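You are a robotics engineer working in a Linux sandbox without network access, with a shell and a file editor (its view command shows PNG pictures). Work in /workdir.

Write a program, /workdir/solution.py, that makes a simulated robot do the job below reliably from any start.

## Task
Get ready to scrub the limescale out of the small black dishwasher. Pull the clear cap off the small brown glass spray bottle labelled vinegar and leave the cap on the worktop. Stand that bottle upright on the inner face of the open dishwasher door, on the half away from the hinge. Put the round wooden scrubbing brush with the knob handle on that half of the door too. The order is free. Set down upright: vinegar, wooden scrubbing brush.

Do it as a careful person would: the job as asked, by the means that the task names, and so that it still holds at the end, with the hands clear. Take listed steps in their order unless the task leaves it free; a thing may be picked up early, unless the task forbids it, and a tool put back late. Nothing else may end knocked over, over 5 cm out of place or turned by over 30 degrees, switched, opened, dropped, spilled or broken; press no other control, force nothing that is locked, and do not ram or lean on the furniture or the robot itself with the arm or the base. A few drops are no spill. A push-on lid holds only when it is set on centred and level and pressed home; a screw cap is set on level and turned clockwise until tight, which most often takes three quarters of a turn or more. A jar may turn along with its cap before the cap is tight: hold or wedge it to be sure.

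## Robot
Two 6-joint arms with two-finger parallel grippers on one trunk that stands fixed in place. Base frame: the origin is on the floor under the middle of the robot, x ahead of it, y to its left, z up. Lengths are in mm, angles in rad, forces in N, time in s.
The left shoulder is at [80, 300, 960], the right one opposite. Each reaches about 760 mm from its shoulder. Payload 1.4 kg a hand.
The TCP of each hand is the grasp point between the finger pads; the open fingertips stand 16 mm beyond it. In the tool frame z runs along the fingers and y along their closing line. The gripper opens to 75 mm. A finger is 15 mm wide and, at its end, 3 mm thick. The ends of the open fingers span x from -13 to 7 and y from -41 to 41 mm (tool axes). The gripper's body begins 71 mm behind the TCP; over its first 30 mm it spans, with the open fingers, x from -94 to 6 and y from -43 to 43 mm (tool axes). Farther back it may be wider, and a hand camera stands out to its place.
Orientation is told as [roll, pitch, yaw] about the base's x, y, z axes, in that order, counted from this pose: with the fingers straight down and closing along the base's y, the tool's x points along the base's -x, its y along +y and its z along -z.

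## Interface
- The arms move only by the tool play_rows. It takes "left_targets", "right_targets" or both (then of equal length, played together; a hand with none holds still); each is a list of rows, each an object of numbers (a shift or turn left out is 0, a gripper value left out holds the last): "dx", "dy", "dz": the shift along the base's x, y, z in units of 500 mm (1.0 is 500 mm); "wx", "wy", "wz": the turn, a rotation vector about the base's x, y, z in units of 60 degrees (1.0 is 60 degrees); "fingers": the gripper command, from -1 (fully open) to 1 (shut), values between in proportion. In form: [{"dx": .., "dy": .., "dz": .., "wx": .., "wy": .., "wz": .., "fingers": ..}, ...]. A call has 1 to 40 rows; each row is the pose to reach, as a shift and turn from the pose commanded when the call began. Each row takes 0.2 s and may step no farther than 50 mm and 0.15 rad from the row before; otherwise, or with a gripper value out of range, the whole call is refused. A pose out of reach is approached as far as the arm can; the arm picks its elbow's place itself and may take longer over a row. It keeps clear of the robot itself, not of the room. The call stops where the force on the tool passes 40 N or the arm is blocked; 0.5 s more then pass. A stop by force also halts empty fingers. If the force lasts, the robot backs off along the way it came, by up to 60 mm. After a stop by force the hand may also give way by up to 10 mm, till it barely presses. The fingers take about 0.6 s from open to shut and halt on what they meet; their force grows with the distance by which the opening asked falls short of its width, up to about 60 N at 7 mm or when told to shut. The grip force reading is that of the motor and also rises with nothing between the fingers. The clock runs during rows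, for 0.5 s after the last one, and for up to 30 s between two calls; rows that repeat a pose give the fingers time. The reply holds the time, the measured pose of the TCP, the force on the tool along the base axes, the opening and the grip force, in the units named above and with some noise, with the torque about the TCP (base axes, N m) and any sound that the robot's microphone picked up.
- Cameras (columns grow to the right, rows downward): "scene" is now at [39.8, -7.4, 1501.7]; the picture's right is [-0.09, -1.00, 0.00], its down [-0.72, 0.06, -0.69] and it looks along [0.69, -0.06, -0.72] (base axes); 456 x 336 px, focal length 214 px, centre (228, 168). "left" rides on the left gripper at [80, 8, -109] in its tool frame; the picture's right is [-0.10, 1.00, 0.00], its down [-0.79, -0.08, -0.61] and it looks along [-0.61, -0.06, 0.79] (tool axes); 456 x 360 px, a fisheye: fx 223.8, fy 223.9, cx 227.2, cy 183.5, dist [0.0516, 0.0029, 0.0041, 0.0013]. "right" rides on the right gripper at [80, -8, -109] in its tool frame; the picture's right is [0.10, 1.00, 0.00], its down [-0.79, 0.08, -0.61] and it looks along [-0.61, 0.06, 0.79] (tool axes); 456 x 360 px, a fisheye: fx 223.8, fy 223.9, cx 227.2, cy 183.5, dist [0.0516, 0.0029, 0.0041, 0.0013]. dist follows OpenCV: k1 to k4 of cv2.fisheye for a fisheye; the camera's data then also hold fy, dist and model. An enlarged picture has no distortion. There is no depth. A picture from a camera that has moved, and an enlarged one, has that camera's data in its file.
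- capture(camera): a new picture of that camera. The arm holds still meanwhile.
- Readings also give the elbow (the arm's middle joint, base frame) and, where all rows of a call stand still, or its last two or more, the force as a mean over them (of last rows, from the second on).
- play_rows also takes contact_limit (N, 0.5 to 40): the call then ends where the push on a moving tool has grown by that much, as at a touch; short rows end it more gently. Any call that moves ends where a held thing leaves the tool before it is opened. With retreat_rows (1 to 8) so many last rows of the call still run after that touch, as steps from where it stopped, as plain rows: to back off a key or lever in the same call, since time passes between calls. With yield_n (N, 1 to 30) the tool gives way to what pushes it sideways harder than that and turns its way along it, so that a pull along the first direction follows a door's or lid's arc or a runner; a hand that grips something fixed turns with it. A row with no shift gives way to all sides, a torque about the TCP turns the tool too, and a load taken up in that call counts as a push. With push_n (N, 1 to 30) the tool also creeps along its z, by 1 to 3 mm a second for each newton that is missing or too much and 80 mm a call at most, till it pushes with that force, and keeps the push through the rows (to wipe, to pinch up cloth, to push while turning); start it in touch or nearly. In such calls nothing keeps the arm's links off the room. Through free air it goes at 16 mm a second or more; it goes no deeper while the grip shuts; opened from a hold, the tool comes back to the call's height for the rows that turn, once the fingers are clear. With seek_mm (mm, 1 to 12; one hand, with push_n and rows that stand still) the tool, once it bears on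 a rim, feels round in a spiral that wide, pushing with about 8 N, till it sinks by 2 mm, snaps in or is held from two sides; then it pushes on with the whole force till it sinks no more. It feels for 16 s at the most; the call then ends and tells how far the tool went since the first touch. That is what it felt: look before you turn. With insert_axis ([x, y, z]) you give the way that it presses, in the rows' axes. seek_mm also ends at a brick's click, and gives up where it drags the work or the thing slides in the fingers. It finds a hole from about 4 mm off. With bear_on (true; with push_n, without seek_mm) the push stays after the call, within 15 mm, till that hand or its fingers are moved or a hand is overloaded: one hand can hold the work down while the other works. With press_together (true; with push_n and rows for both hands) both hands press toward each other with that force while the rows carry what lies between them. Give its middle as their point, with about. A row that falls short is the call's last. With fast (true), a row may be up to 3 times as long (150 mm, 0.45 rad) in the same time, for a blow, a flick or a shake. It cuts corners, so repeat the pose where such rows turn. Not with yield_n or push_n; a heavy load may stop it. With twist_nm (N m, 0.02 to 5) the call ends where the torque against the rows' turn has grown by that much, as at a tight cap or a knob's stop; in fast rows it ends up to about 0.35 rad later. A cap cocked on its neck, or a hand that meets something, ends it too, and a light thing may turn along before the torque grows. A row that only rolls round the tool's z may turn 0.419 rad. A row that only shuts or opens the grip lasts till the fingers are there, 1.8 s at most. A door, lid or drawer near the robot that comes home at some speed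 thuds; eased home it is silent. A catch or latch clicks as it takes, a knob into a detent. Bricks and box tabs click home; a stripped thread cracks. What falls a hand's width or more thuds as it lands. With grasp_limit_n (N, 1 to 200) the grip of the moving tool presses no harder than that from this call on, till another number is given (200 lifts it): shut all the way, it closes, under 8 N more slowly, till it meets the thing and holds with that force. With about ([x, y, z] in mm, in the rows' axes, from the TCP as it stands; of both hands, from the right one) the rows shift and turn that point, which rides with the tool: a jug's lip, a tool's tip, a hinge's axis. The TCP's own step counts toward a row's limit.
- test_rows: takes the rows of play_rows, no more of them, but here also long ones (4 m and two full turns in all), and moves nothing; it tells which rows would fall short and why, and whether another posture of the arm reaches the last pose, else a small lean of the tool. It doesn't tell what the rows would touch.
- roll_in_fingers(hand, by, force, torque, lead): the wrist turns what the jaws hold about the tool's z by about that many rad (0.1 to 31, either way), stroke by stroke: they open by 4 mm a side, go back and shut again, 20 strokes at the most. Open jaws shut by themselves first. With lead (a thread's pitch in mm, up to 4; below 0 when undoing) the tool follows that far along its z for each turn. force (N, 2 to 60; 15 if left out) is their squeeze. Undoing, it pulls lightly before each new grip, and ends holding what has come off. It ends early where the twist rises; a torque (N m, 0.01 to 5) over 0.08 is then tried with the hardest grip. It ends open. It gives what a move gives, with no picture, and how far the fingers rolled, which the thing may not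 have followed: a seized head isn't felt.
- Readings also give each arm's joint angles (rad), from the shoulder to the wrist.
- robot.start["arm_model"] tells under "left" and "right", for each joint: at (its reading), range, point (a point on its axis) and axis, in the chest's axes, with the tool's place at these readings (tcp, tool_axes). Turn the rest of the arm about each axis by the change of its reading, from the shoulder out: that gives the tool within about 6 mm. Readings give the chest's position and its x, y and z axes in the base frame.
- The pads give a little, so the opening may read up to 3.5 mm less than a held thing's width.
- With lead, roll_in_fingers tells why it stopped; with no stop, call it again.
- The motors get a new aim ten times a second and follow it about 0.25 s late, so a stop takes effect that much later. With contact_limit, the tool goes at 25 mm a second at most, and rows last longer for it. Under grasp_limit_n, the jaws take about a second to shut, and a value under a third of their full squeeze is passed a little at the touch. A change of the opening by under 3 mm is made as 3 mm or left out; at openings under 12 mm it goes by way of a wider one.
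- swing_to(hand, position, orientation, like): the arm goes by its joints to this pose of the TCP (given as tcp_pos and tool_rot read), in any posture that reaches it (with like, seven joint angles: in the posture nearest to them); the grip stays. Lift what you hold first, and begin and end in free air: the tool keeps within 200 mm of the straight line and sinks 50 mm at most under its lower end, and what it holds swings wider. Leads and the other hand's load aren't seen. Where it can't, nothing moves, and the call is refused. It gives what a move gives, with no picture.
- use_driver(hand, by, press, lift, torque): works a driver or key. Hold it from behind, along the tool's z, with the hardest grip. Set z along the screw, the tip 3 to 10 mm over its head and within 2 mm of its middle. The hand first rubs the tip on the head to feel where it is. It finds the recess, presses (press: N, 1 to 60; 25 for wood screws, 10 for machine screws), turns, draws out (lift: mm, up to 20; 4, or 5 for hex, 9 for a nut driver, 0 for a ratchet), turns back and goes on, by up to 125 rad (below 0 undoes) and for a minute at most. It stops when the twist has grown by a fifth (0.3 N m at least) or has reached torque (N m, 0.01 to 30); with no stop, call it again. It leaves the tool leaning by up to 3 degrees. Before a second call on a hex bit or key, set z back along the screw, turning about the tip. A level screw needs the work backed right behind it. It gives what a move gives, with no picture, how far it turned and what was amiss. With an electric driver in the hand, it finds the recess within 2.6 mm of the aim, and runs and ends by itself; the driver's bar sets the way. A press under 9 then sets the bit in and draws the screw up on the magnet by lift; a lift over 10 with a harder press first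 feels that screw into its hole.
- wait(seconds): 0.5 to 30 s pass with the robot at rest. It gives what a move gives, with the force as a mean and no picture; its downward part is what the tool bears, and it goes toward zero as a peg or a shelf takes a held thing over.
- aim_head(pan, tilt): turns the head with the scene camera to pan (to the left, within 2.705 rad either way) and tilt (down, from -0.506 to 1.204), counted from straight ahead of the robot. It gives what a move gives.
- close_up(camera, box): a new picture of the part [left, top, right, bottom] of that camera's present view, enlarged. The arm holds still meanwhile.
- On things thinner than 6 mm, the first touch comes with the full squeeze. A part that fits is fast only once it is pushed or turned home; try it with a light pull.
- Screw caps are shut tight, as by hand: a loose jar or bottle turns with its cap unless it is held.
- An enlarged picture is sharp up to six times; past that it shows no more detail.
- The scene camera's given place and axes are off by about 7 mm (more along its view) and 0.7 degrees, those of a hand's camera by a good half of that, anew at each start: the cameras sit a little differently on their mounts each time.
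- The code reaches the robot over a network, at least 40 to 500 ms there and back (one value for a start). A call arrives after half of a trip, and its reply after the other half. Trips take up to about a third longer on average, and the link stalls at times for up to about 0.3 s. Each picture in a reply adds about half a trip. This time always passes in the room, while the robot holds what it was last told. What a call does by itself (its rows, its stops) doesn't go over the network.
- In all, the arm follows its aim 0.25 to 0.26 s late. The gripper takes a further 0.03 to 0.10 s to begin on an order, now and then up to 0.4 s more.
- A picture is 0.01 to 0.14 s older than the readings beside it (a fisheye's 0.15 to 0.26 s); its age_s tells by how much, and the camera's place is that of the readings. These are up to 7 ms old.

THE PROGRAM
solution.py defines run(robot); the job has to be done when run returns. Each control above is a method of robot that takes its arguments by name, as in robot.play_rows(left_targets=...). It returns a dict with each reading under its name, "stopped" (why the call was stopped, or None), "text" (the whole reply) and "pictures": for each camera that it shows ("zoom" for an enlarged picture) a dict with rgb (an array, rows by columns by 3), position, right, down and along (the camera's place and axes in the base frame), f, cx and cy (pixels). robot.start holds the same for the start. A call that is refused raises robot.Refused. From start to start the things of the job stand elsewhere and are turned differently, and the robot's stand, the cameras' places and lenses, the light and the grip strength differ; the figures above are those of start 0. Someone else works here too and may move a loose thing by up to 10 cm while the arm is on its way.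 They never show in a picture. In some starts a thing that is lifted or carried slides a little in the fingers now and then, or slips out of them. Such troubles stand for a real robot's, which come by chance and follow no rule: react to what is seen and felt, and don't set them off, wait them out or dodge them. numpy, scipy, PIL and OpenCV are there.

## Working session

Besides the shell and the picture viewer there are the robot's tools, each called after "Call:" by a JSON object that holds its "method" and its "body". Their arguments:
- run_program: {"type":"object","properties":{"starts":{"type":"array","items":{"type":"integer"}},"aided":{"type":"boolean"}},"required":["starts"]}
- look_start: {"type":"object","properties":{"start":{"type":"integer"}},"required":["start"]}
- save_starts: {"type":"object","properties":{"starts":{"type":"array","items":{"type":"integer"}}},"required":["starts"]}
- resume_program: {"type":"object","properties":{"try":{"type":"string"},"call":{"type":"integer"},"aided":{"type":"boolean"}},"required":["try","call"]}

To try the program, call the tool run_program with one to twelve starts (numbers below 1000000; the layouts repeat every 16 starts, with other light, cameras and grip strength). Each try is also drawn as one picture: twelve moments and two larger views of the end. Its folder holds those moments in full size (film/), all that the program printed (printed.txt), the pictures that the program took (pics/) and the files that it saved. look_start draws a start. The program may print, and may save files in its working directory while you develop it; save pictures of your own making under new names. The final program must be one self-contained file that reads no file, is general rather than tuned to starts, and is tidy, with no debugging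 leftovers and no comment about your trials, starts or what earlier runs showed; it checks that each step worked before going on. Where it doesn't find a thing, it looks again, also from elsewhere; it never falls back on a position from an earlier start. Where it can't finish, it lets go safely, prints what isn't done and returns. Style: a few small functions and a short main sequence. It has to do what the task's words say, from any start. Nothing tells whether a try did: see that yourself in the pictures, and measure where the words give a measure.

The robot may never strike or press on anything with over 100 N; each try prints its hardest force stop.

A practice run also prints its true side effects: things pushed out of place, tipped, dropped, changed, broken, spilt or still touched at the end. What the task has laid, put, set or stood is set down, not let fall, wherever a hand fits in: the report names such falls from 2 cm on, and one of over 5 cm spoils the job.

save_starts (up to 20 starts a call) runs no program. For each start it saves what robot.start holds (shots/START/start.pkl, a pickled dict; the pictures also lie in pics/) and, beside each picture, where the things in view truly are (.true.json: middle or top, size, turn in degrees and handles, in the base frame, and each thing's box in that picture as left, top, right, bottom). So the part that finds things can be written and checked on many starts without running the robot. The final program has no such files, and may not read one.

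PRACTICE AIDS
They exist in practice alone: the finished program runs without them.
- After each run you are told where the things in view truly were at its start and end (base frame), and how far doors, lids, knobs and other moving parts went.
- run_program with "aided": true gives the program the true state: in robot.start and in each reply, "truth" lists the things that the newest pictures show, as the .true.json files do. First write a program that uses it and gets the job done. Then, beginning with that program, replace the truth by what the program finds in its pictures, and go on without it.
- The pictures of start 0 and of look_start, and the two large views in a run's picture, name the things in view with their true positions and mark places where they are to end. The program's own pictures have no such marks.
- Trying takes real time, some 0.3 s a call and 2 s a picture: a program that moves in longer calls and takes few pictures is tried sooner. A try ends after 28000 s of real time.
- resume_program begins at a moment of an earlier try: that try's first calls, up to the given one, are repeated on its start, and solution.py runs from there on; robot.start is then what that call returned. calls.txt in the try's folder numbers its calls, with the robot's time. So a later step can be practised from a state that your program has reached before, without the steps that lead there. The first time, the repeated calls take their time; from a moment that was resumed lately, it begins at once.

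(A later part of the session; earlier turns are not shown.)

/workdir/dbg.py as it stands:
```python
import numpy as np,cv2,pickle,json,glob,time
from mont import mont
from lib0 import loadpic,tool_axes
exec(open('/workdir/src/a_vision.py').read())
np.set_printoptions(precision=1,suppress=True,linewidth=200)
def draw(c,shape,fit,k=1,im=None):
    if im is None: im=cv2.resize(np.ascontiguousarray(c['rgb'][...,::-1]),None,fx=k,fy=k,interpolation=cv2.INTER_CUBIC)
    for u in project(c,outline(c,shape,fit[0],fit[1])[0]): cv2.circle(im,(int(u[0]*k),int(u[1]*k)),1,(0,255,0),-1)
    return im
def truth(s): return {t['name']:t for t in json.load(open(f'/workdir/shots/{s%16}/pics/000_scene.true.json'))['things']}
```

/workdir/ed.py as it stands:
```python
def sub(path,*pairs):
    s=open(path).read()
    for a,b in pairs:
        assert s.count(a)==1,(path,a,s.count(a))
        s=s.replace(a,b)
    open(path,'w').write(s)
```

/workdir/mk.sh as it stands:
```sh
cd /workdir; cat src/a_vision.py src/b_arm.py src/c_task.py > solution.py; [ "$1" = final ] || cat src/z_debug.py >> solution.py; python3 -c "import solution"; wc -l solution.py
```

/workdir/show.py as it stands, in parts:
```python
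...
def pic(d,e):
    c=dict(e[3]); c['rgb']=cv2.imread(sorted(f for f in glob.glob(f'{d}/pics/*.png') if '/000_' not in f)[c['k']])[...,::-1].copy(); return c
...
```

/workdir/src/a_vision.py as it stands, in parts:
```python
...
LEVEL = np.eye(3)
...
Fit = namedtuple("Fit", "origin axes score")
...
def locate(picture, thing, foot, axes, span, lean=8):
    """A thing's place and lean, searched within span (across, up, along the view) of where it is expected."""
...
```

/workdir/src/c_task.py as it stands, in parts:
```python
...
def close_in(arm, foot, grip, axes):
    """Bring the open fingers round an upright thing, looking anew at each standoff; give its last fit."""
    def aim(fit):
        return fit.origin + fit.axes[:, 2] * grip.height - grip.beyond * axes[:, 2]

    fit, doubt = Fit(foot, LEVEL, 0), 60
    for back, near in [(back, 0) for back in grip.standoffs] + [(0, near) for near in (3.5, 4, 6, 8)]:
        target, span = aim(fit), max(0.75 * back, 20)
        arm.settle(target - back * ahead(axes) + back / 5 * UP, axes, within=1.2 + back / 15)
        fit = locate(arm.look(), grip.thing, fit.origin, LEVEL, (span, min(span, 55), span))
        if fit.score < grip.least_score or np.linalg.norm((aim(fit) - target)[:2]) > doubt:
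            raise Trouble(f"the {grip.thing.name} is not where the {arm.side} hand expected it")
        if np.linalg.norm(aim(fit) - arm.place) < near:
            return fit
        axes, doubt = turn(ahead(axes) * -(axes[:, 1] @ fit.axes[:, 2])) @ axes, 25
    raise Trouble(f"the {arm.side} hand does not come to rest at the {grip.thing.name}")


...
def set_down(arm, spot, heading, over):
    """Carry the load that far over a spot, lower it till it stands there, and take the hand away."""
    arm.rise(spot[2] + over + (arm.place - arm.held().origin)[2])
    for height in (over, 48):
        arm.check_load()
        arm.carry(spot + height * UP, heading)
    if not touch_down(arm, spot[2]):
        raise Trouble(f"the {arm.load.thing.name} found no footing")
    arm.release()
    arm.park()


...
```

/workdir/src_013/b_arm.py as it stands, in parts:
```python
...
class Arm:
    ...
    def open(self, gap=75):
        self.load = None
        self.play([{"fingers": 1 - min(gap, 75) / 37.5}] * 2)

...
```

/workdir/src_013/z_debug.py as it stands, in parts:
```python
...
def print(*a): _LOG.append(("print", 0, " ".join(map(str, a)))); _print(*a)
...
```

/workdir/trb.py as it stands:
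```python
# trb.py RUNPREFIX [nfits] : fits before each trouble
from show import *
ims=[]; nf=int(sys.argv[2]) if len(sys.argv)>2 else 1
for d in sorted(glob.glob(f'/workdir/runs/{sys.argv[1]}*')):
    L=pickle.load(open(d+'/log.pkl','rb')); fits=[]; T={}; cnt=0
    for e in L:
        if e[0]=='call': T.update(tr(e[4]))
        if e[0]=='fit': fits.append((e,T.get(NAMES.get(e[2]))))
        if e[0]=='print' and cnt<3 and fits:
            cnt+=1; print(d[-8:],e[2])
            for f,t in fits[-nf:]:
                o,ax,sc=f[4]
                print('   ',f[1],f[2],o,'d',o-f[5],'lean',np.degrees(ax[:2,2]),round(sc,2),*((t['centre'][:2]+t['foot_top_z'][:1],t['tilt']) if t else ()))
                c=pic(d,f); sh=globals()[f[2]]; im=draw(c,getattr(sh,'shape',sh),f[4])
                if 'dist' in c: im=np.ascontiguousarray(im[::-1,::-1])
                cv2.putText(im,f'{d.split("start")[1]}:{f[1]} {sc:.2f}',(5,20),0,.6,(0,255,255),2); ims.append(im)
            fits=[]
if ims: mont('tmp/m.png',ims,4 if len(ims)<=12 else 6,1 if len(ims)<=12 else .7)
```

Call:
{"method": "run_program", "body": {"starts": [11,13,14,19,26,17,28,22], "aided": true}}

```text
start 11: the program ran to its end; ended at 269 s after 176 calls; force stops 0; side effects: none; picture: runs/015_start11/film.png
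truly, at the start (base frame, mm): vinegar mister middle [549.0, -177.0, 915.0], turned -2.0 degrees; open dishwasher door top [455.0, 301.0, 1008.0], turned 0.0 degrees; wooden scrubbing brush middle [500.0, -100.0, 907.0], turned 0.0 degrees; vinegar mister cap middle [549.0, -177.0, 978.0], turned -2.0 degrees; vinegar mister button middle [549.0, -177.0, 981.0], slid to -0.0 (shut 0.0, open 4.0); dishwasher door middle [531.0, 300.0, 987.0], turned to 89.0 degrees (shut 0.0, open 89.0); top kitchen unit drawer middle [723.0, -275.0, 733.0], slid to 0.0 (shut 0.0, open 655.0); spray arm middle [745.0, -420.0, 868.0], turned 84.0 degrees; second kitchen unit drawer middle [723.0, -275.0, 600.0], slid to 0.0 (shut 0.0, open 655.0); nail brush middle [815.0, -430.0, 877.0], turned 88.0 degrees
truly, at the end (base frame, mm): vinegar mister middle [436.0, 362.0, 1064.0], turned 172.0 degrees; open dishwasher door top [455.0, 301.0, 1008.0], turned 0.0 degrees; wooden scrubbing brush middle [443.0, 244.0, 1055.0], turned 33.0 degrees; vinegar mister button middle [437.0, 362.0, 1130.0], slid to -0.0 (shut 0.0, open 4.0); dishwasher door middle [531.0, 301.0, 987.0], turned to 89.0 degrees (shut 0.0, open 89.0); spray arm middle [745.0, -420.0, 868.0], turned 84.0 degrees; sponge middle [730.0, -620.0, 876.0]
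truly, parts that move: vinegar mister button slides from 0 (shut) to 4 (open) mm: -0 at the start, -0 to -0 on the way, -0 at the end; dishwasher door turns from 0 (shut) to 89 (open) degrees: 89 at the start, 89 to 89 on the way, 89 at the end; top kitchen unit drawer slides from 0 (shut) to 655 (open) mm: 0 at the start, 0 to 0 on the way, 0 at the end; second kitchen unit drawer slides from 0 (shut) to 655 (open) mm: 0 at the start, 0 to 0 on the way, 0 at the end; start key slides from 0 (shut) to 2 (open) mm: -0 at the start, -0 to -0 on the way, -0 at the end; power key slides from 0 (shut) to 2 (open) mm: -0 at the start, -0 to -0 on the way, -0 at the end; sign slider slides from 0 (shut) to 58 (open) mm: 0 at the start, 0 to 0 on the way, 0 at the end; tub light button slides from 0 (shut) to 2 (open) mm: -0 at the start, -0 to -0 on the way, -0 at the end

start 13: the program ran to its end; ended at 260 s after 201 calls; force stops 0; side effects: none; picture: runs/015_start13/film.png
truly, at the start (base frame, mm): vinegar mister middle [567.0, -274.0, 915.0], turned 101.0 degrees; open dishwasher door top [505.0, 201.0, 1008.0], turned 0.0 degrees; wooden scrubbing brush middle [550.0, -200.0, 907.0], turned 0.0 degrees; dishwasher door middle [581.0, 200.0, 987.0], turned to 89.0 degrees (shut 0.0, open 89.0); top kitchen unit drawer middle [773.0, -375.0, 733.0], slid to 0.0 (shut 0.0, open 655.0)
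truly, at the end (base frame, mm): vinegar mister middle [493.0, 266.0, 1064.0], turned -83.0 degrees; open dishwasher door top [505.0, 201.0, 1008.0], turned 0.0 degrees; wooden scrubbing brush middle [496.0, 148.0, 1055.0], turned 35.0 degrees; vinegar mister button middle [494.0, 266.0, 1129.0], slid to -0.0 (shut 0.0, open 4.0); potted plant middle [324.0, 859.0, 1185.0], turned 0.0 degrees; vinegar mister cap middle [583.0, -274.0, 874.0], turned 105.0 degrees; dishwasher door middle [581.0, 201.0, 987.0], turned to 89.0 degrees (shut 0.0, open 89.0)
truly, parts that move: dishwasher door turns from 0 (shut) to 89 (open) degrees: 89 at the start, 89 to 89 on the way, 89 at the end; top kitchen unit drawer slides from 0 (shut) to 655 (open) mm: 0 at the start, 0 to 0 on the way, 0 at the end; vinegar mister button slides from 0 (shut) to 4 (open) mm: -0 at the start, -0 to -0 on the way, -0 at the end; start key slides from 0 (shut) to 2 (open) mm: -0 at the start, -0 to -0 on the way, -0 at the end; power key slides from 0 (shut) to 2 (open) mm: -0 at the start, -0 to -0 on the way, -0 at the end; second kitchen unit drawer slides from 0 (shut) to 655 (open) mm: 0 at the start, 0 to 0 on the way, 0 at the end; sign slider slides from 0 (shut) to 58 (open) mm: 0 at the start, 0 to 0 on the way, 0 at the end; tub light button slides from 0 (shut) to 2 (open) mm: -0 at the start, -0 to -0 on the way, -0 at the end
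Trouble: the brush is not where the right hand expected it

start 14: the program ran to its end; ended at 258 s after 198 calls; force stops 0; side effects: none; picture: runs/015_start14/film.png
truly, at the start (base frame, mm): vinegar mister middle [669.0, -316.0, 915.0], turned 23.0 degrees; open dishwasher door top [555.0, 151.0, 1008.0], turned 0.0 degrees; wooden scrubbing brush middle [600.0, -250.0, 907.0], turned 0.0 degrees; vinegar mister cap middle [669.0, -316.0, 978.0], turned 23.0 degrees; vinegar mister button middle [669.0, -316.0, 981.0], slid to -0.0 (shut 0.0, open 4.0); dishwasher door middle [631.0, 150.0, 987.0], turned to 89.0 degrees (shut 0.0, open 89.0)
truly, at the end (base frame, mm): vinegar mister middle [535.0, 188.0, 1064.0], turned -154.0 degrees; open dishwasher door top [555.0, 151.0, 1008.0], turned 0.0 degrees; wooden scrubbing brush middle [540.0, 86.0, 1055.0], turned 31.0 degrees; potted plant middle [374.0, 809.0, 1185.0], turned 0.0 degrees; vinegar mister button middle [536.0, 188.0, 1130.0], slid to -0.0 (shut 0.0, open 4.0); vinegar mister cap middle [613.0, -252.0, 874.0], turned 23.0 degrees
truly, parts that move: vinegar mister button slides from 0 (shut) to 4 (open) mm: -0 at the start, -0 to -0 on the way, -0 at the end; dishwasher door turns from 0 (shut) to 89 (open) degrees: 89 at the start, 89 to 89 on the way, 89 at the end; start key slides from 0 (shut) to 2 (open) mm: -0 at the start, -0 to -0 on the way, -0 at the end; power key slides from 0 (shut) to 2 (open) mm: -0 at the start, -0 to -0 on the way, -0 at the end; top kitchen unit drawer slides from 0 (shut) to 655 (open) mm: 0 at the start, 0 to 0 on the way, 0 at the end; second kitchen unit drawer slides from 0 (shut) to 655 (open) mm: 0 at the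 start, 0 to 0 on the way, 0 at the end; sign slider slides from 0 (shut) to 58 (open) mm: 0 at the start, 0 to 0 on the way, 0 at the end; tub light button slides from 0 (shut) to 2 (open) mm: -0 at the start, -0 to -0 on the way, -0 at the end

start 19: the program ran to its end; ended at 254 s after 179 calls; force stops 0; side effects: none; picture: runs/015_start19/film.png
truly, at the start (base frame, mm): vinegar mister middle [657.0, -323.0, 915.0], turned 118.0 degrees; open dishwasher door top [605.0, 151.0, 1008.0], turned 0.0 degrees; wooden scrubbing brush middle [650.0, -250.0, 907.0], turned 0.0 degrees; vinegar mister cap middle [657.0, -323.0, 978.0], turned 118.0 degrees; vinegar mister button middle [657.0, -323.0, 981.0], slid to -0.0 (shut 0.0, open 4.0); dishwasher door middle [681.0, 150.0, 987.0], turned to 89.0 degrees (shut 0.0, open 89.0)
truly, at the end (base frame, mm): vinegar mister middle [585.0, 210.0, 1064.0], turned -59.0 degrees; open dishwasher door top [605.0, 151.0, 1008.0], turned 0.0 degrees; wooden scrubbing brush middle [592.0, 86.0, 1055.0], turned 43.0 degrees; potted plant middle [424.0, 809.0, 1185.0], turned 0.0 degrees; vinegar mister cap middle [630.0, -247.0, 874.0], turned 108.0 degrees; vinegar mister button middle [586.0, 210.0, 1130.0], slid to -0.0 (shut 0.0, open 4.0)
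truly, parts that move: vinegar mister button slides from 0 (shut) to 4 (open) mm: -0 at the start, -0 to -0 on the way, -0 at the end; dishwasher door turns from 0 (shut) to 89 (open) degrees: 89 at the start, 89 to 89 on the way, 89 at the end; start key slides from 0 (shut) to 2 (open) mm: -0 at the start, -0 to -0 on the way, -0 at the end; power key slides from 0 (shut) to 2 (open) mm: -0 at the start, -0 to -0 on the way, -0 at the end; top kitchen unit drawer slides from 0 (shut) to 655 (open) mm: 0 at the start, 0 to 0 on the way, 0 at the end; second kitchen unit drawer slides from 0 (shut) to 655 (open) mm: 0 at the start, 0 to 0 on the way, 0 at the end; sign slider slides from 0 (shut) to 58 (open) mm: 0 at the start, 0 to 0 on the way, 0 at the end; tub light button slides from 0 (shut) to 2 (open) mm: -0 at the start, -0 to -0 on the way, -0 at the end

start 26: the program ran to its end; ended at 283 s after 192 calls; force stops 0; side effects: none; picture: runs/015_start26/film.png
truly, at the start (base frame, mm): vinegar mister middle [756.0, -61.0, 915.0], turned -134.0 degrees; open dishwasher door top [455.0, 301.0, 1008.0], turned 0.0 degrees; wooden scrubbing brush middle [500.0, -100.0, 907.0], turned 0.0 degrees; dishwasher door middle [531.0, 300.0, 987.0], turned to 89.0 degrees (shut 0.0, open 89.0); top kitchen unit drawer middle [723.0, -275.0, 733.0], slid to 0.0 (shut 0.0, open 655.0); spray arm middle [745.0, -420.0, 868.0], turned 84.0 degrees; second kitchen unit drawer middle [723.0, -275.0, 600.0], slid to 0.0 (shut 0.0, open 655.0); nail brush middle [815.0, -430.0, 877.0], turned 88.0 degrees; vinegar mister cap middle [756.0, -61.0, 978.0], turned -134.0 degrees; vinegar mister button middle [756.0, -61.0, 981.0], slid to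 -0.0 (shut 0.0, open 4.0)
truly, at the end (base frame, mm): vinegar mister middle [450.0, 353.0, 1063.0], turned 25.0 degrees; open dishwasher door top [455.0, 301.0, 1008.0], turned 0.0 degrees; wooden scrubbing brush middle [446.0, 247.0, 1055.0], turned 42.0 degrees; vinegar mister button middle [452.0, 353.0, 1129.0], slid to -0.0 (shut 0.0, open 4.0); dishwasher door middle [531.0, 301.0, 987.0], turned to 89.0 degrees (shut 0.0, open 89.0); vinegar mister cap middle [517.0, -163.0, 874.0], turned -147.0 degrees; spray arm middle [745.0, -420.0, 868.0], turned 84.0 degrees; sponge middle [730.0, -620.0, 876.0]
truly, parts that move: dishwasher door turns from 0 (shut) to 89 (open) degrees: 89 at the start, 89 to 89 on the way, 89 at the end; top kitchen unit drawer slides from 0 (shut) to 655 (open) mm: 0 at the start, 0 to 0 on the way, 0 at the end; second kitchen unit drawer slides from 0 (shut) to 655 (open) mm: 0 at the start, 0 to 0 on the way, 0 at the end; vinegar mister button slides from 0 (shut) to 4 (open) mm: -0 at the start, -0 to -0 on the way, -0 at the end; start key slides from 0 (shut) to 2 (open) mm: -0 at the start, -0 to -0 on the way, -0 at the end; power key slides from 0 (shut) to 2 (open) mm: -0 at the start, -0 to -0 on the way, -0 at the end; sign slider slides from 0 (shut) to 58 (open) mm: 0 at the start, 0 to 0 on the way, 0 at the end; tub light button slides from 0 (shut) to 2 (open) mm: -0 at the start, -0 to -0 on the way, -0 at the end
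Trouble: the brush is not where the right hand expected it

start 17: the program ran to its end; ended at 222 s after 156 calls; force stops 0; side effects: none; picture: runs/015_start17/film.png
truly, at the start (base frame, mm): vinegar mister middle [651.0, -243.0, 915.0], turned 86.0 degrees; open dishwasher door top [555.0, 251.0, 1008.0], turned 0.0 degrees; wooden scrubbing brush middle [600.0, -150.0, 907.0], turned 0.0 degrees; vinegar mister cap middle [651.0, -243.0, 978.0], turned 86.0 degrees; vinegar mister button middle [651.0, -243.0, 981.0], slid to -0.0 (shut 0.0, open 4.0); dishwasher door middle [631.0, 250.0, 987.0], turned to 89.0 degrees (shut 0.0, open 89.0)
truly, at the end (base frame, mm): vinegar mister middle [544.0, 303.0, 1064.0], turned -99.0 degrees; open dishwasher door top [555.0, 251.0, 1008.0], turned 0.0 degrees; wooden scrubbing brush middle [558.0, 179.0, 1055.0], turned 30.0 degrees; vinegar mister button middle [545.0, 303.0, 1129.0], slid to -0.0 (shut 0.0, open 4.0); dishwasher door middle [631.0, 251.0, 987.0], turned to 89.0 degrees (shut 0.0, open 89.0); potted plant middle [374.0, 909.0, 1185.0], turned 0.0 degrees
truly, parts that move: vinegar mister button slides from 0 (shut) to 4 (open) mm: -0 at the start, -0 to -0 on the way, -0 at the end; dishwasher door turns from 0 (shut) to 89 (open) degrees: 89 at the start, 89 to 89 on the way, 89 at the end; top kitchen unit drawer slides from 0 (shut) to 655 (open) mm: 0 at the start, 0 to 0 on the way, 0 at the end; start key slides from 0 (shut) to 2 (open) mm: -0 at the start, -0 to -0 on the way, -0 at the end; power key slides from 0 (shut) to 2 (open) mm: -0 at the start, -0 to -0 on the way, -0 at the end; second kitchen unit drawer slides from 0 (shut) to 655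 (open) mm: 0 at the start, 0 to 0 on the way, 0 at the end; sign slider slides from 0 (shut) to 58 (open) mm: 0 at the start, 0 to 0 on the way, 0 at the end; tub light button slides from 0 (shut) to 2 (open) mm: -0 at the start, -0 to -0 on the way, -0 at the end

start 28: the program ran to its end; ended at 262 s after 169 calls; force stops 0; side effects: none; picture: runs/015_start28/film.png
truly, at the start (base frame, mm): vinegar mister middle [758.0, -261.0, 915.0], turned -136.0 degrees; open dishwasher door top [555.0, 201.0, 1008.0], turned 0.0 degrees; wooden scrubbing brush middle [600.0, -200.0, 907.0], turned 0.0 degrees; dishwasher door middle [631.0, 200.0, 987.0], turned to 89.0 degrees (shut 0.0, open 89.0)
truly, at the end (base frame, mm): vinegar mister middle [540.0, 247.0, 1064.0], turned 51.0 degrees; open dishwasher door top [555.0, 201.0, 1008.0], turned 0.0 degrees; wooden scrubbing brush middle [539.0, 131.0, 1055.0], turned 33.0 degrees; vinegar mister button middle [541.0, 247.0, 1129.0], slid to -0.0 (shut 0.0, open 4.0); potted plant middle [374.0, 859.0, 1185.0], turned 0.0 degrees; vinegar mister cap middle [606.0, -201.0, 874.0], turned -122.0 degrees
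truly, parts that move: dishwasher door turns from 0 (shut) to 89 (open) degrees: 89 at the start, 89 to 89 on the way, 89 at the end; vinegar mister button slides from 0 (shut) to 4 (open) mm: -0 at the start, -0 to -0 on the way, -0 at the end; top kitchen unit drawer slides from 0 (shut) to 655 (open) mm: 0 at the start, 0 to 0 on the way, 0 at the end; start key slides from 0 (shut) to 2 (open) mm: -0 at the start, -0 to -0 on the way, -0 at the end; power key slides from 0 (shut) to 2 (open) mm: -0 at the start, -0 to -0 on the way, -0 at the end; second kitchen unit drawer slides from 0 (shut) to 655 (open) mm: 0 at the start, 0 to 0 on the way, 0 at the end; sign slider slides from 0 (shut) to 58 (open) mm: 0 at the start, 0 to 0 on the way, 0 at the end; tub light button slides from 0 (shut) to 2 (open) mm: -0 at the start, -0 to -0 on the way, -0 at the end

start 22: the program ran to its end; ended at 314 s after 204 calls; force stops 0; side effects: none; picture: runs/015_start22/film.png
truly, at the start (base frame, mm): vinegar mister middle [664.0, -227.0, 915.0], turned -86.0 degrees; open dishwasher door top [555.0, 201.0, 1008.0], turned 0.0 degrees; wooden scrubbing brush middle [600.0, -200.0, 907.0], turned 0.0 degrees; vinegar mister cap middle [664.0, -227.0, 978.0], turned -86.0 degrees; vinegar mister button middle [664.0, -227.0, 981.0], slid to -0.0 (shut 0.0, open 4.0); dishwasher door middle [631.0, 200.0, 987.0], turned to 89.0 degrees (shut 0.0, open 89.0)
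truly, at the end (base frame, mm): vinegar mister middle [541.0, 252.0, 1064.0], turned 86.0 degrees; open dishwasher door top [555.0, 201.0, 1008.0], turned 0.0 degrees; wooden scrubbing brush middle [545.0, 127.0, 1055.0], turned 31.0 degrees; vinegar mister button middle [542.0, 252.0, 1129.0], slid to -0.0 (shut 0.0, open 4.0); potted plant middle [374.0, 859.0, 1185.0], turned 0.0 degrees; vinegar mister cap middle [604.0, -206.0, 874.0], turned -83.0 degrees
truly, parts that move: vinegar mister button slides from 0 (shut) to 4 (open) mm: -0 at the start, -0 to -0 on the way, -0 at the end; dishwasher door turns from 0 (shut) to 89 (open) degrees: 89 at the start, 89 to 89 on the way, 89 at the end; top kitchen unit drawer slides from 0 (shut) to 655 (open) mm: 0 at the start, 0 to 0 on the way, 0 at the end; start key slides from 0 (shut) to 2 (open) mm: -0 at the start, -0 to -0 on the way, -0 at the end; power key slides from 0 (shut) to 2 (open) mm: -0 at the start, -0 to -0 on the way, -0 at the end; second kitchen unit drawer slides from 0 (shut) to 655 (open) mm: 0 at the start, 0 to 0 on the way, 0 at the end; sign slider slides from 0 (shut) to 58 (open) mm: 0 at the start, 0 to 0 on the way, 0 at the end; tub light button slides from 0 (shut) to 2 (open) mm: -0 at the start, -0 to -0 on the way, -0 at the end
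Trouble: the right hand does not come to rest at the capped bottle
```

```bash
cd /workdir && python3 stats.py 015 && python3 trb.py 015_start22 6 && cat > slides.py <<'E'
# changes of the held thing in the hand (from truth and grip readings)
from show import *
for d in sorted(sum((glob.glob(f'/workdir/runs/{p}*') for p in sys.argv[1:]),[])):
    out=[]; low={}
    for e in pickle.load(open(d+'/log.pkl','rb')):
        if e[0]=='call': last=e
        if e[0]=='fit':
            k=e[2][:4]+':'+[x for x in last[5] if x in('check_load','calibrate','review','search','get_ready','hand_over','uncap','pick_nearest')][-1][:4]+('h' if 'dist' in e[3] else '')
            low[k]=min(low.get(k,1),e[4][2])
            if 'check_load' in last[5] and np.linalg.norm(e[4][0]-e[5])>4: out.append((e[1],e[2],(e[4][0]-e[5]).round().tolist(),round(e[4][2],2)))
    print(d[-11:],*out); print('    ',*(f'{k} {v*100:.0f}' for k,v in sorted(low.items())))
E
python3 slides.py 014 015
```

```text
015_start11
   6 ['get_ready', 'move', 'shift'] None None ['row 1 (row 1: joint 4 at its end (1 is at the shoulder); sho']
   r 29.4 8 16 4 5 4 4 2 0 -0 -1 | (1009.0, 4)
   pull 5 pop F 5.9 L [262.6, -3.1, 1012.8] 43.5 21.0
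   r 20.3 4 3 5 4 4 4 5 3 4 4 4 3 0 0 0 -0 | (860.0, 4)
   l 43.0 4 5 4 4 4 4 2 3 4 3 4 4 3 3 4 1 0 -0 -0 | (1008.0, 2)
015_start13
   pull 4 pop F 3.2 L [262.4, 1.6, 1020.0] 43.2 20.7
   r 20.1 4 3 4 4 4 3 4 5 2 6 3 5 4 2 5 1 1 0 -0 | (860.0, 1)
   l 42.8 5 2 5 2 5 4 5 0 0 0 -0 | (1006.0, 6)
   r 29.2 1 5 3 5 5 4 4 4 4 4 3 4 5 3 0 0 -0 -0 | (1008.0, 2)
015_start14
   r 29.4 1 6 5 4 3 3 6 3 6 3 6 2 -0 -0 -0 | (1008.0, 1)
   pull 7 pop F 9.1 L [249.1, 8.2, 991.9] 42.8 19.5
   r 19.5 4 4 4 3 4 6 2 5 4 4 5 4 4 0 0 0 -0 | (860.0, 7)
   l 42.8 2 3 4 2 3 2 4 3 5 4 3 0 -0 0 -0 | (1008.0, 6)
015_start17
   r 29.6 6 6 11 2 0 -0 -1 | (1008.0, 9)
   pull 2 pop F 0.4 L [276.6, -13.1, 1051.4] 42.9 20.6
   r 20.6 4 4 4 5 4 4 3 5 3 0 -0 -0 | (860.0, 2)
   l 42.9 3 3 5 1 3 4 2 2 0 0 -0 | (1007.0, 2)
015_start19
   r 29.0 18 5 2 -0 0 -8 0 8 | (1008.0, 1)
   pull 5 pop F 3.9 L [265.1, 1.5, 1021.2] 43.0 16.9
   r 16.9 2 4 2 3 4 2 3 2 4 4 0 0 -0 -0 | (862.0, 8)
   l 43.0 3 4 4 3 2 4 3 0 0 0 -0 | (1007.0, 6)
015_start22
   r 29.1 11 12 2 1 0 0 -10 1 8 | (1009.0, 1)
   133 ['grasp', 'release', 'shift'] None None ['row 5 (row 5: joint 4 at its end (1 is at the shoulder); sho']
   pull 4 pop F 4.3 L [267.0, -5.6, 1021.3] 43.2 20.8
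   r 20.8 4 4 4 4 4 4 4 4 1 0 0 -0 | (860.0, 3)
   l 43.2 3 4 4 4 2 2 4 0 0 1 -0 | (1007.0, 5)
015_start26
   6 ['get_ready', 'move', 'shift'] None None ['row 1 (row 1: joint 4 at its end (1 is at the shoulder); sho']
   r 29.3 10 9 3 7 2 -0 0 -2 | (1010.0, 6)
   pull 4 pop F 3.9 L [265.6, 1.4, 1015.2] 43.2 19.7
   r 19.4 3 4 4 3 4 4 4 4 4 4 3 0 0 -0 -0 | (860.0, 6)
   l 43.0 4 4 4 3 4 3 4 3 2 3 5 4 3 0 -0 -0 -0 | (1007.0, 6)
015_start28
   r 29.1 12 9 -0 -0 0 -5 -0 5 | (1008.0, 1)
   pull 7 pop F 9.5 L [253.3, 9.3, 991.5] 43.4 20.8
   r 20.8 4 5 3 4 2 5 4 5 5 1 -0 0 -1 | (860.0, 3)
   l 42.8 5 2 4 3 3 2 4 4 4 4 4 4 4 4 1 -0 0 -0 | (1008.0, 10)
_start22 Trouble: the right hand does not come to rest at the capped bottle
    97 CAPPED [ 286.     7.6 1023. ] d [ 7.1 31.4 -8.2] lean [ 1.6 -5.9] 0.62 [286.0, -13.0, 1009.0] 5
    99 CAPPED [ 284.1    8.6 1020.4] d [-1.9  1.  -2.5] lean [ 1.5 -6. ] 0.68 [286.0, -13.0, 1009.0] 5
    102 CAPPED [ 282.4   11.5 1015.4] d [-1.7  2.9 -5. ] lean [2.2 0.1] 0.53 [286.0, -13.0, 1009.0] 5
    111 CAPPED [ 283.2   17.9 1013. ] d [ 0.8  6.4 -2.4] lean [ 3.6 -0.1] 0.53 [289.0, -9.0, 1007.0] 5
    120 CAPPED [ 287.7   23.6 1014.9] d [4.5 5.7 1.9] lean [ 3.  -7.4] 0.64 [293.0, -2.0, 1003.0] 6
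    131 CAPPED [ 289.2   11.4 1020.1] d [  1.5 -12.2   5.2] lean [ 1.6 -6.1] 0.66 [291.0, -8.0, 1010.0] 4
/014_start0 (163, 'BOTTLE', [-1.0, -7.0, 4.0], np.float64(0.49)) (166, 'BOTTLE', [7.0, 2.0, 1.0], np.float64(0.38))
     BOTT:chech 38 BOTT:revi 75 BRUS:chech 74 BRUS:pick 79 BRUS:pickh 45 BRUS:revi 88 BRUS:sear 80 CAP:chech 76 CAP:revi 92 CAPP:chech 51 CAPP:handh 49 CAPP:pick 77 CAPP:pickh 60 CAPP:sear 85 CAPP:uncah 57 DOOR:get_ 84 OPEN:calih 92
014_start15 (36, 'BRUSH', [-2.0, 1.0, -6.0], np.float64(0.8)) (117, 'CAP', [-1.0, -7.0, -0.0], np.float64(0.82)) (120, 'CAP', [-9.0, 1.0, -2.0], np.float64(0.79)) (147, 'BOTTLE', [-2.0, -5.0, -0.0], np.float64(0.31))
     BOTT:chech 31 BOTT:revi 72 BRUS:chech 78 BRUS:pick 51 BRUS:pickh 81 BRUS:revi 91 BRUS:sear 76 CAP:chech 79 CAP:revi 89 CAPP:chech 52 CAPP:handh 44 CAPP:pick 87 CAPP:pickh 54 CAPP:sear 85 CAPP:uncah 53 DOOR:get_ 78 OPEN:calih 90
/014_start2 (147, 'BOTTLE', [-1.0, -1.0, 10.0], np.float64(0.43)) (150, 'BOTTLE', [-9.0, -0.0, -10.0], np.float64(0.42))
     BOTT:chech 42 BOTT:revi 69 BRUS:chech 75 BRUS:pick 82 BRUS:pickh 73 BRUS:revi 90 BRUS:sear 80 CAP:chech 69 CAP:revi 90 CAPP:chech 55 CAPP:handh 47 CAPP:pick 89 CAPP:pickh 61 CAPP:sear 72 CAPP:uncah 63 DOOR:get_ 80 OPEN:calih 94
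/014_start4 (162, 'BOTTLE', [5.0, -3.0, -2.0], np.float64(0.41))
     BOTT:chech 41 BOTT:revi 77 BRUS:chech 73 BRUS:pick 81 BRUS:pickh 52 BRUS:revi 90 BRUS:sear 81 CAP:chech 73 CAP:revi 89 CAPP:chech 59 CAPP:handh 42 CAPP:pick 88 CAPP:pickh 63 CAPP:sear 86 CAPP:uncah 57 DOOR:get_ 82 OPEN:calih 89
/014_start5 (160, 'CAP', [-4.0, -2.0, 0.0], np.float64(0.78)) (181, 'BOTTLE', [-2.0, -5.0, 7.0], np.float64(0.54)) (184, 'BOTTLE', [11.0, -5.0, 6.0], np.float64(0.4))
     BOTT:chech 40 BOTT:revi 76 BRUS:chech 77 BRUS:pick 76 BRUS:pickh 45 BRUS:revi 90 BRUS:sear 76 CAP:chech 78 CAP:revi 90 CAPP:chech 58 CAPP:handh 51 CAPP:pick 86 CAPP:pickh 68 CAPP:sear 86 CAPP:uncah 60 DOOR:get_ 82 OPEN:calih 90
/014_start8 (32, 'BRUSH', [1.0, -2.0, -5.0], np.float64(0.71)) (78, 'CAPPED', [-0.0, 1.0, -6.0], np.float64(0.52)) (156, 'BOTTLE', [12.0, -2.0, -2.0], np.float64(0.45))
     BOTT:chech 45 BOTT:revi 73 BRUS:chech 71 BRUS:pick 80 BRUS:pickh 73 BRUS:revi 87 BRUS:sear 81 CAP:chech 80 CAP:revi 90 CAPP:chech 52 CAPP:handh 54 CAPP:pick 89 CAPP:pickh 68 CAPP:sear 88 CAPP:uncah 60 DOOR:get_ 89 OPEN:calih 85
015_start11 (116, 'CAP', [-4.0, -2.0, 0.0], np.float64(0.75)) (143, 'BOTTLE', [5.0, 1.0, -2.0], np.float64(0.36))
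     BOTT:chech 36 BOTT:revi 65 BRUS:chech 68 BRUS:pick 84 BRUS:pickh 73 BRUS:revi 89 BRUS:sear 81 CAP:chech 66 CAP:revi 90 CAPP:chech 55 CAPP:handh 50 CAPP:pick 89 CAPP:pickh 57 CAPP:sear 87 CAPP:uncah 56 DOOR:get_ 84 OPEN:calih 85
015_start13 (96, 'CAP', [-4.0, -0.0, 2.0], np.float64(0.73)) (122, 'BOTTLE', [-2.0, 2.0, -10.0], np.float64(0.56)) (125, 'BOTTLE', [6.0, -0.0, 2.0], np.float64(0.42))
     BOTT:chech 42 BOTT:revi 77 BRUS:chech 62 BRUS:pick 79 BRUS:pickh 73 BRUS:revi 89 BRUS:sear 76 CAP:chech 72 CAP:revi 90 CAPP:chech 54 CAPP:handh 41 CAPP:pick 89 CAPP:pickh 64 CAPP:sear 89 CAPP:uncah 53 DOOR:get_ 84 OPEN:calih 91
015_start14 (139, 'CAP', [-3.0, 4.0, -1.0], np.float64(0.71)) (169, 'BOTTLE', [5.0, 1.0, 6.0], np.float64(0.42))
     BOTT:chech 42 BOTT:revi 67 BRUS:chech 78 BRUS:pick 71 BRUS:pickh 84 BRUS:revi 84 BRUS:sear 83 CAP:chech 71 CAP:revi 89 CAPP:chech 54 CAPP:handh 46 CAPP:pick 78 CAPP:pickh 64 CAPP:sear 84 CAPP:uncah 61 DOOR:get_ 70 OPEN:calih 94
015_start17
     BOTT:chech 36 BOTT:revi 73 BRUS:chech 72 BRUS:pick 78 BRUS:pickh 75 BRUS:revi 87 BRUS:sear 80 CAP:chech 90 CAP:revi 91 CAPP:chech 69 CAPP:handh 44 CAPP:pick 88 CAPP:pickh 63 CAPP:sear 90 CAPP:uncah 59 DOOR:get_ 78 OPEN:calih 87
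015_start19 (127, 'CAP', [4.0, -11.0, -4.0], np.float64(0.7)) (130, 'CAP', [-11.0, 4.0, 1.0], np.float64(0.64)) (154, 'BOTTLE', [4.0, -4.0, 1.0], np.float64(0.4))
     BOTT:chech 40 BOTT:revi 73 BRUS:chech 73 BRUS:pick 44 BRUS:pickh 85 BRUS:revi 87 BRUS:sear 81 CAP:chech 64 CAP:revi 86 CAPP:chech 67 CAPP:handh 41 CAPP:pick 73 CAPP:pickh 68 CAPP:sear 89 CAPP:uncah 54 DOOR:get_ 79 OPEN:calih 85
015_start22 (176, 'BOTTLE', [-2.0, -4.0, -3.0], np.float64(0.5)) (179, 'BOTTLE', [-4.0, 0.0, -1.0], np.float64(0.45))
     BOTT:chech 45 BOTT:revi 73 BRUS:chech 77 BRUS:pick 84 BRUS:pickh 79 BRUS:revi 92 BRUS:sear 84 CAP:chech 82 CAP:revi 91 CAPP:chech 67 CAPP:handh 48 CAPP:pick 89 CAPP:pickh 69 CAPP:sear 71 CAPP:uncah 53 DOOR:get_ 82 OPEN:calih 88
015_start26 (54, 'BRUSH', [-3.0, -3.0, -1.0], np.float64(0.75)) (158, 'BOTTLE', [1.0, 2.0, -5.0], np.float64(0.53)) (161, 'BOTTLE', [-8.0, -0.0, -0.0], np.float64(0.44))
     BOTT:chech 44 BOTT:revi 74 BRUS:chech 75 BRUS:pick 79 BRUS:pickh 49 BRUS:revi 84 BRUS:sear 77 CAP:chech 86 CAP:revi 91 CAPP:chech 57 CAPP:handh 46 CAPP:pick 85 CAPP:pickh 58 CAPP:sear 85 CAPP:uncah 62 DOOR:get_ 80 OPEN:calih 80
015_start28 (111, 'CAP', [0.0, 4.0, -2.0], np.float64(0.7)) (134, 'BOTTLE', [-0.0, 3.0, -6.0], np.float64(0.57)) (137, 'BOTTLE', [-6.0, 1.0, 1.0], np.float64(0.42))
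     BOTT:chech 42 BOTT:revi 75 BRUS:chech 76 BRUS:pick 82 BRUS:pickh 80 BRUS:revi 91 BRUS:sear 81 CAP:chech 70 CAP:revi 92 CAPP:chech 60 CAPP:handh 55 CAPP:pick 72 CAPP:pickh 63 CAPP:sear 86 CAPP:uncah 68 DOOR:get_ 86 OPEN:calih 92
```

View /workdir/tmp/m.png

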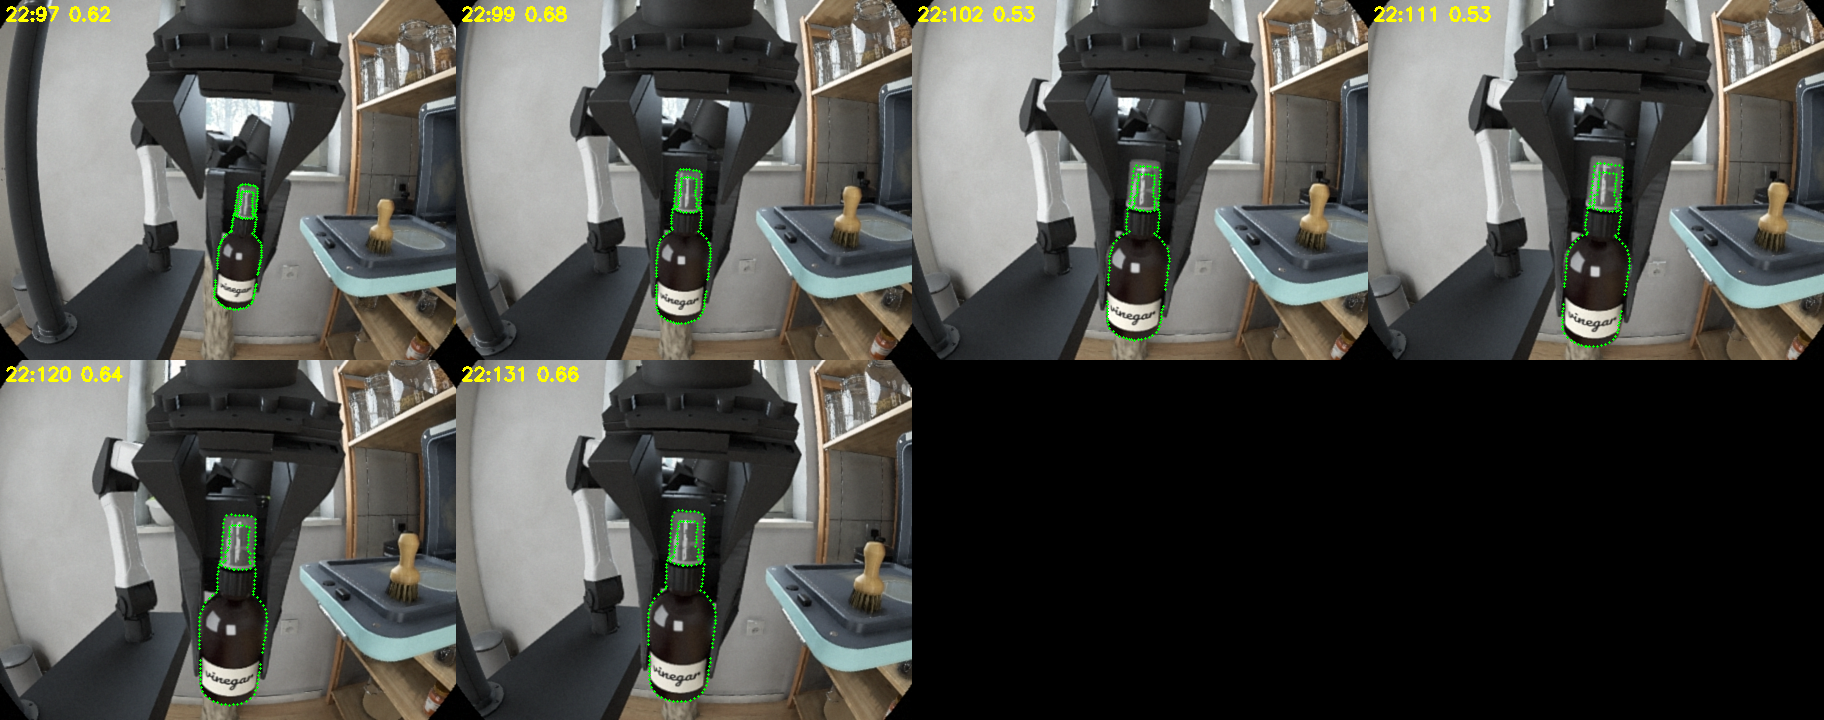

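```bash
cd /workdir && python3 show.py 015_start22 cf 99 146 | cut -c1-150 | awk 'NR<14 || /FIT|shut/'; python3 show.py 015_start19 f 100 131 | cut -c1-150
```

```text
  FIT 99 CAPPED hand [ 284.1    8.6 1020.4] d [-1.9  1.  -2.5] lean [ 1.5 -6. ] 0.68 true [286.0, -13.0, 1009.0] 5
100 close_i R d-2,28,-8 p288.3,-5.0,1143.8 r2.1,-48.1,88.2 F1.4,-0.2,2.5 g41.6 
101 close_i R d-1,-2,-1 p287.7,-5.6,1140.9 r2.7,-47.7,87.7 F2.4,0.2,1.5 g41.6 
  FIT 102 CAPPED hand [ 282.4   11.5 1015.4] d [-1.7  2.9 -5. ] lean [2.2 0.1] 0.53 true [286.0, -13.0, 1009.0] 5
103 close_i R d-1,15,-4 p284.3,5.1,1138.0 r3.2,-47.4,87.6 F-1.0,-1.1,-1.1 g41.6 
104 close_i R d3,4,-1 p285.1,5.7,1137.8 r3.1,-47.6,87.6 F-0.5,-3.5,0.2 g41.6 
105 close_i R d2,4,-0 p287.2,7.5,1137.7 r2.5,-47.8,87.5 F1.9,-2.7,2.4 g41.6 
106 close_i R d-0,1,1 p287.5,8.0,1137.2 r2.5,-47.9,87.5 F2.1,-3.2,3.7 g41.6 
107 close_i R d-1,1,1 p287.6,8.2,1136.6 r2.7,-48.2,87.1 F1.0,-2.0,4.4 g41.6 
108 close_i R d-1,1,1 p287.5,8.5,1136.4 r2.9,-48.2,87.0 F2.6,-3.5,4.8 g41.6 
109 close_i R d-1,1,1 p287.5,8.5,1136.3 r2.9,-48.2,87.0 F1.1,-4.2,2.1 g41.6 
110 close_i R d-0,1,1 p287.7,8.9,1136.4 r2.9,-48.3,86.8 F2.3,-2.8,4.6 g41.6 
  FIT 111 CAPPED hand [ 283.2   17.9 1013. ] d [ 0.8  6.4 -2.4] lean [ 3.6 -0.1] 0.53 true [289.0, -9.0, 1007.0] 5
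  FIT 120 CAPPED hand [ 287.7   23.6 1014.9] d [4.5 5.7 1.9] lean [ 3.  -7.4] 0.64 true [293.0, -2.0, 1003.0] 6
  FIT 131 CAPPED hand [ 289.2   11.4 1020.1] d [  1.5 -12.2   5.2] lean [ 1.6 -6.1] 0.66 true [291.0, -8.0, 1010.0] 4
  FIT 136 CAPPED hand [ 293.8   11.9 1024.6] d [14.8 35.7 -6.5] lean [ 0.7 -6. ] 0.62 true [292.0, -9.0, 1010.0] 4
  FIT 139 CAPPED hand [ 290.    12.7 1021.7] d [-3.7  0.8 -2.9] lean [ 1.2 -5.8] 0.65 true [291.0, -9.0, 1010.0] 4
  FIT 144 CAPPED hand [ 287.8   12.5 1021.4] d [-2.2 -0.3 -0.3] lean [ 1.4 -6.2] 0.67 true [291.0, -9.0, 1010.0] 4
145 shut R d0,0,0 p291.3,-1.5,1143.0 r2.2,-47.6,88.5 F-1.5,-1.5,-1.6 g20.8 
  FIT 106 CAPPED hand [ 296.    -6.  1017.7] d [ 15.4  18.7 -15.3] lean [ 1.  -5.7] 0.62 true [295.0, -22.0, 1005.0] 4
  FIT 108 CAPPED hand [ 293.2   -1.3 1011.2] d [-2.8  4.7 -6.5] lean [1.7 0.6] 0.56 true [295.0, -22.0, 1005.0] 4
  FIT 117 CAPPED hand [ 294.     2.5 1012. ] d [0.8 3.8 0.8] lean [ 2. -1.] 0.54 true [298.0, -18.0, 1004.0] 4
  FIT 127 CAP hand [ 303.3  -53.2 1180.1] d [  3.6 -11.2  -4.1] lean [ -5.8 -13.6] 0.7 true [304.0, -70.0, 1170.0] 7
  FIT 130 CAP hand [ 636.8 -245.5 1023.6] d [-11.3   4.2   0.6] lean [-4.7 -3.4] 0.64 true [625.0, -246.0, 1012.0] 7
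```

```bash
cd /workdir && cat > ev5.py <<'E'
import os; os.environ['OMP_NUM_THREADS']=os.environ['OPENBLAS_NUM_THREADS']='1'
from show import *
from multiprocessing import Pool
def one(d):
    cv2.setNumThreads(1); out=[]; prev=None
    for e in pickle.load(open(d+'/log.pkl','rb')):
        if e[0]=='call':
            last=e
            if 'open' in e[5]: prev=None
        if e[0]=='fit' and 'close_in' in last[5]:
            kind='brush' if e[2]=='BRUSH' else 'cap' if 'uncap' in last[5] else 'over' if 'hand_over' in last[5] else 'pick'
            f=Fit(*e[4])
            if prev is not None:
                g=locate(pic(d,e),globals()[e[2]],prev.origin,prev.axes,(20,20,20)); h=dict(brush=65,cap=120,over=29,pick=95)[kind]
                a=lambda x:x.origin+x.axes[:,2]*h
                if f.score>.6 or kind!='brush': out.append((kind,f.score,g.score,np.linalg.norm(a(f)-a(pf)),np.linalg.norm(a(g)-a(prev)),np.degrees(np.arccos(f.axes[2,2])),np.degrees(np.arccos(g.axes[2,2])))); prev=g
            else: prev=f
            pf=f
    return out
with Pool(2) as P: R=sum(P.map(one,sorted(sum((glob.glob(f'/workdir/runs/{p}*') for p in sys.argv[1:]),[]))),[])
for k in ('brush','pick','over','cap'):
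    v=np.array([r[1:] for r in R if r[0]==k]); dd=np.sort(v[:,1]-v[:,0])*100
    print(k,len(v),'gain',dd[:4].round(),dd[-5:].round(),'jump',np.percentile(v[:,2],[50,90,100]),np.percentile(v[:,3],[50,90,100]),'lean',np.percentile(v[:,4],[50,100]),np.percentile(v[:,5],[50,100]))
E
time python3 ev5.py 014 015
```

```text
brush 47 gain [-26.  -6.  -2.  -2.] [1. 1. 4. 5. 5.] jump [ 2.8  4.3 74.1] [ 2.9  4.2 20.6] lean [3.  6.5] [2.9 6.2]
pick 44 gain [-3. -2. -1. -1.] [1. 1. 1. 2. 2.] jump [2.9 5.  5.9] [2.7 5.1 5.8] lean [3.3 7.1] [3.3 8. ]
over 53 gain [-9. -8. -5. -5.] [4. 4. 7. 9. 9.] jump [ 5.1  9.4 13.5] [ 5.1  8.4 21.4] lean [3.4 6.8] [3.8 8.9]
cap 34 gain [-2. -2. -1. -1.] [ 3.  7. 10. 11. 14.] jump [ 1.9  9.4 18.9] [ 1.9  5.  10.6] lean [3.1 8. ] [ 4.  10.9]
real	0m32.564s
user	0m58.240s
sys	0m0.709s
```

```bash
cd /workdir && python3 - <<'E'
from ed import sub
sub('src/c_task.py',
('grip.thing, fit.origin, LEVEL, (span','grip.thing, fit.origin, fit.axes, (span'),
('for height in (over, 48):','for height in (over, 52):'))
E
sh mk.sh
```

```text
711 solution.py
```

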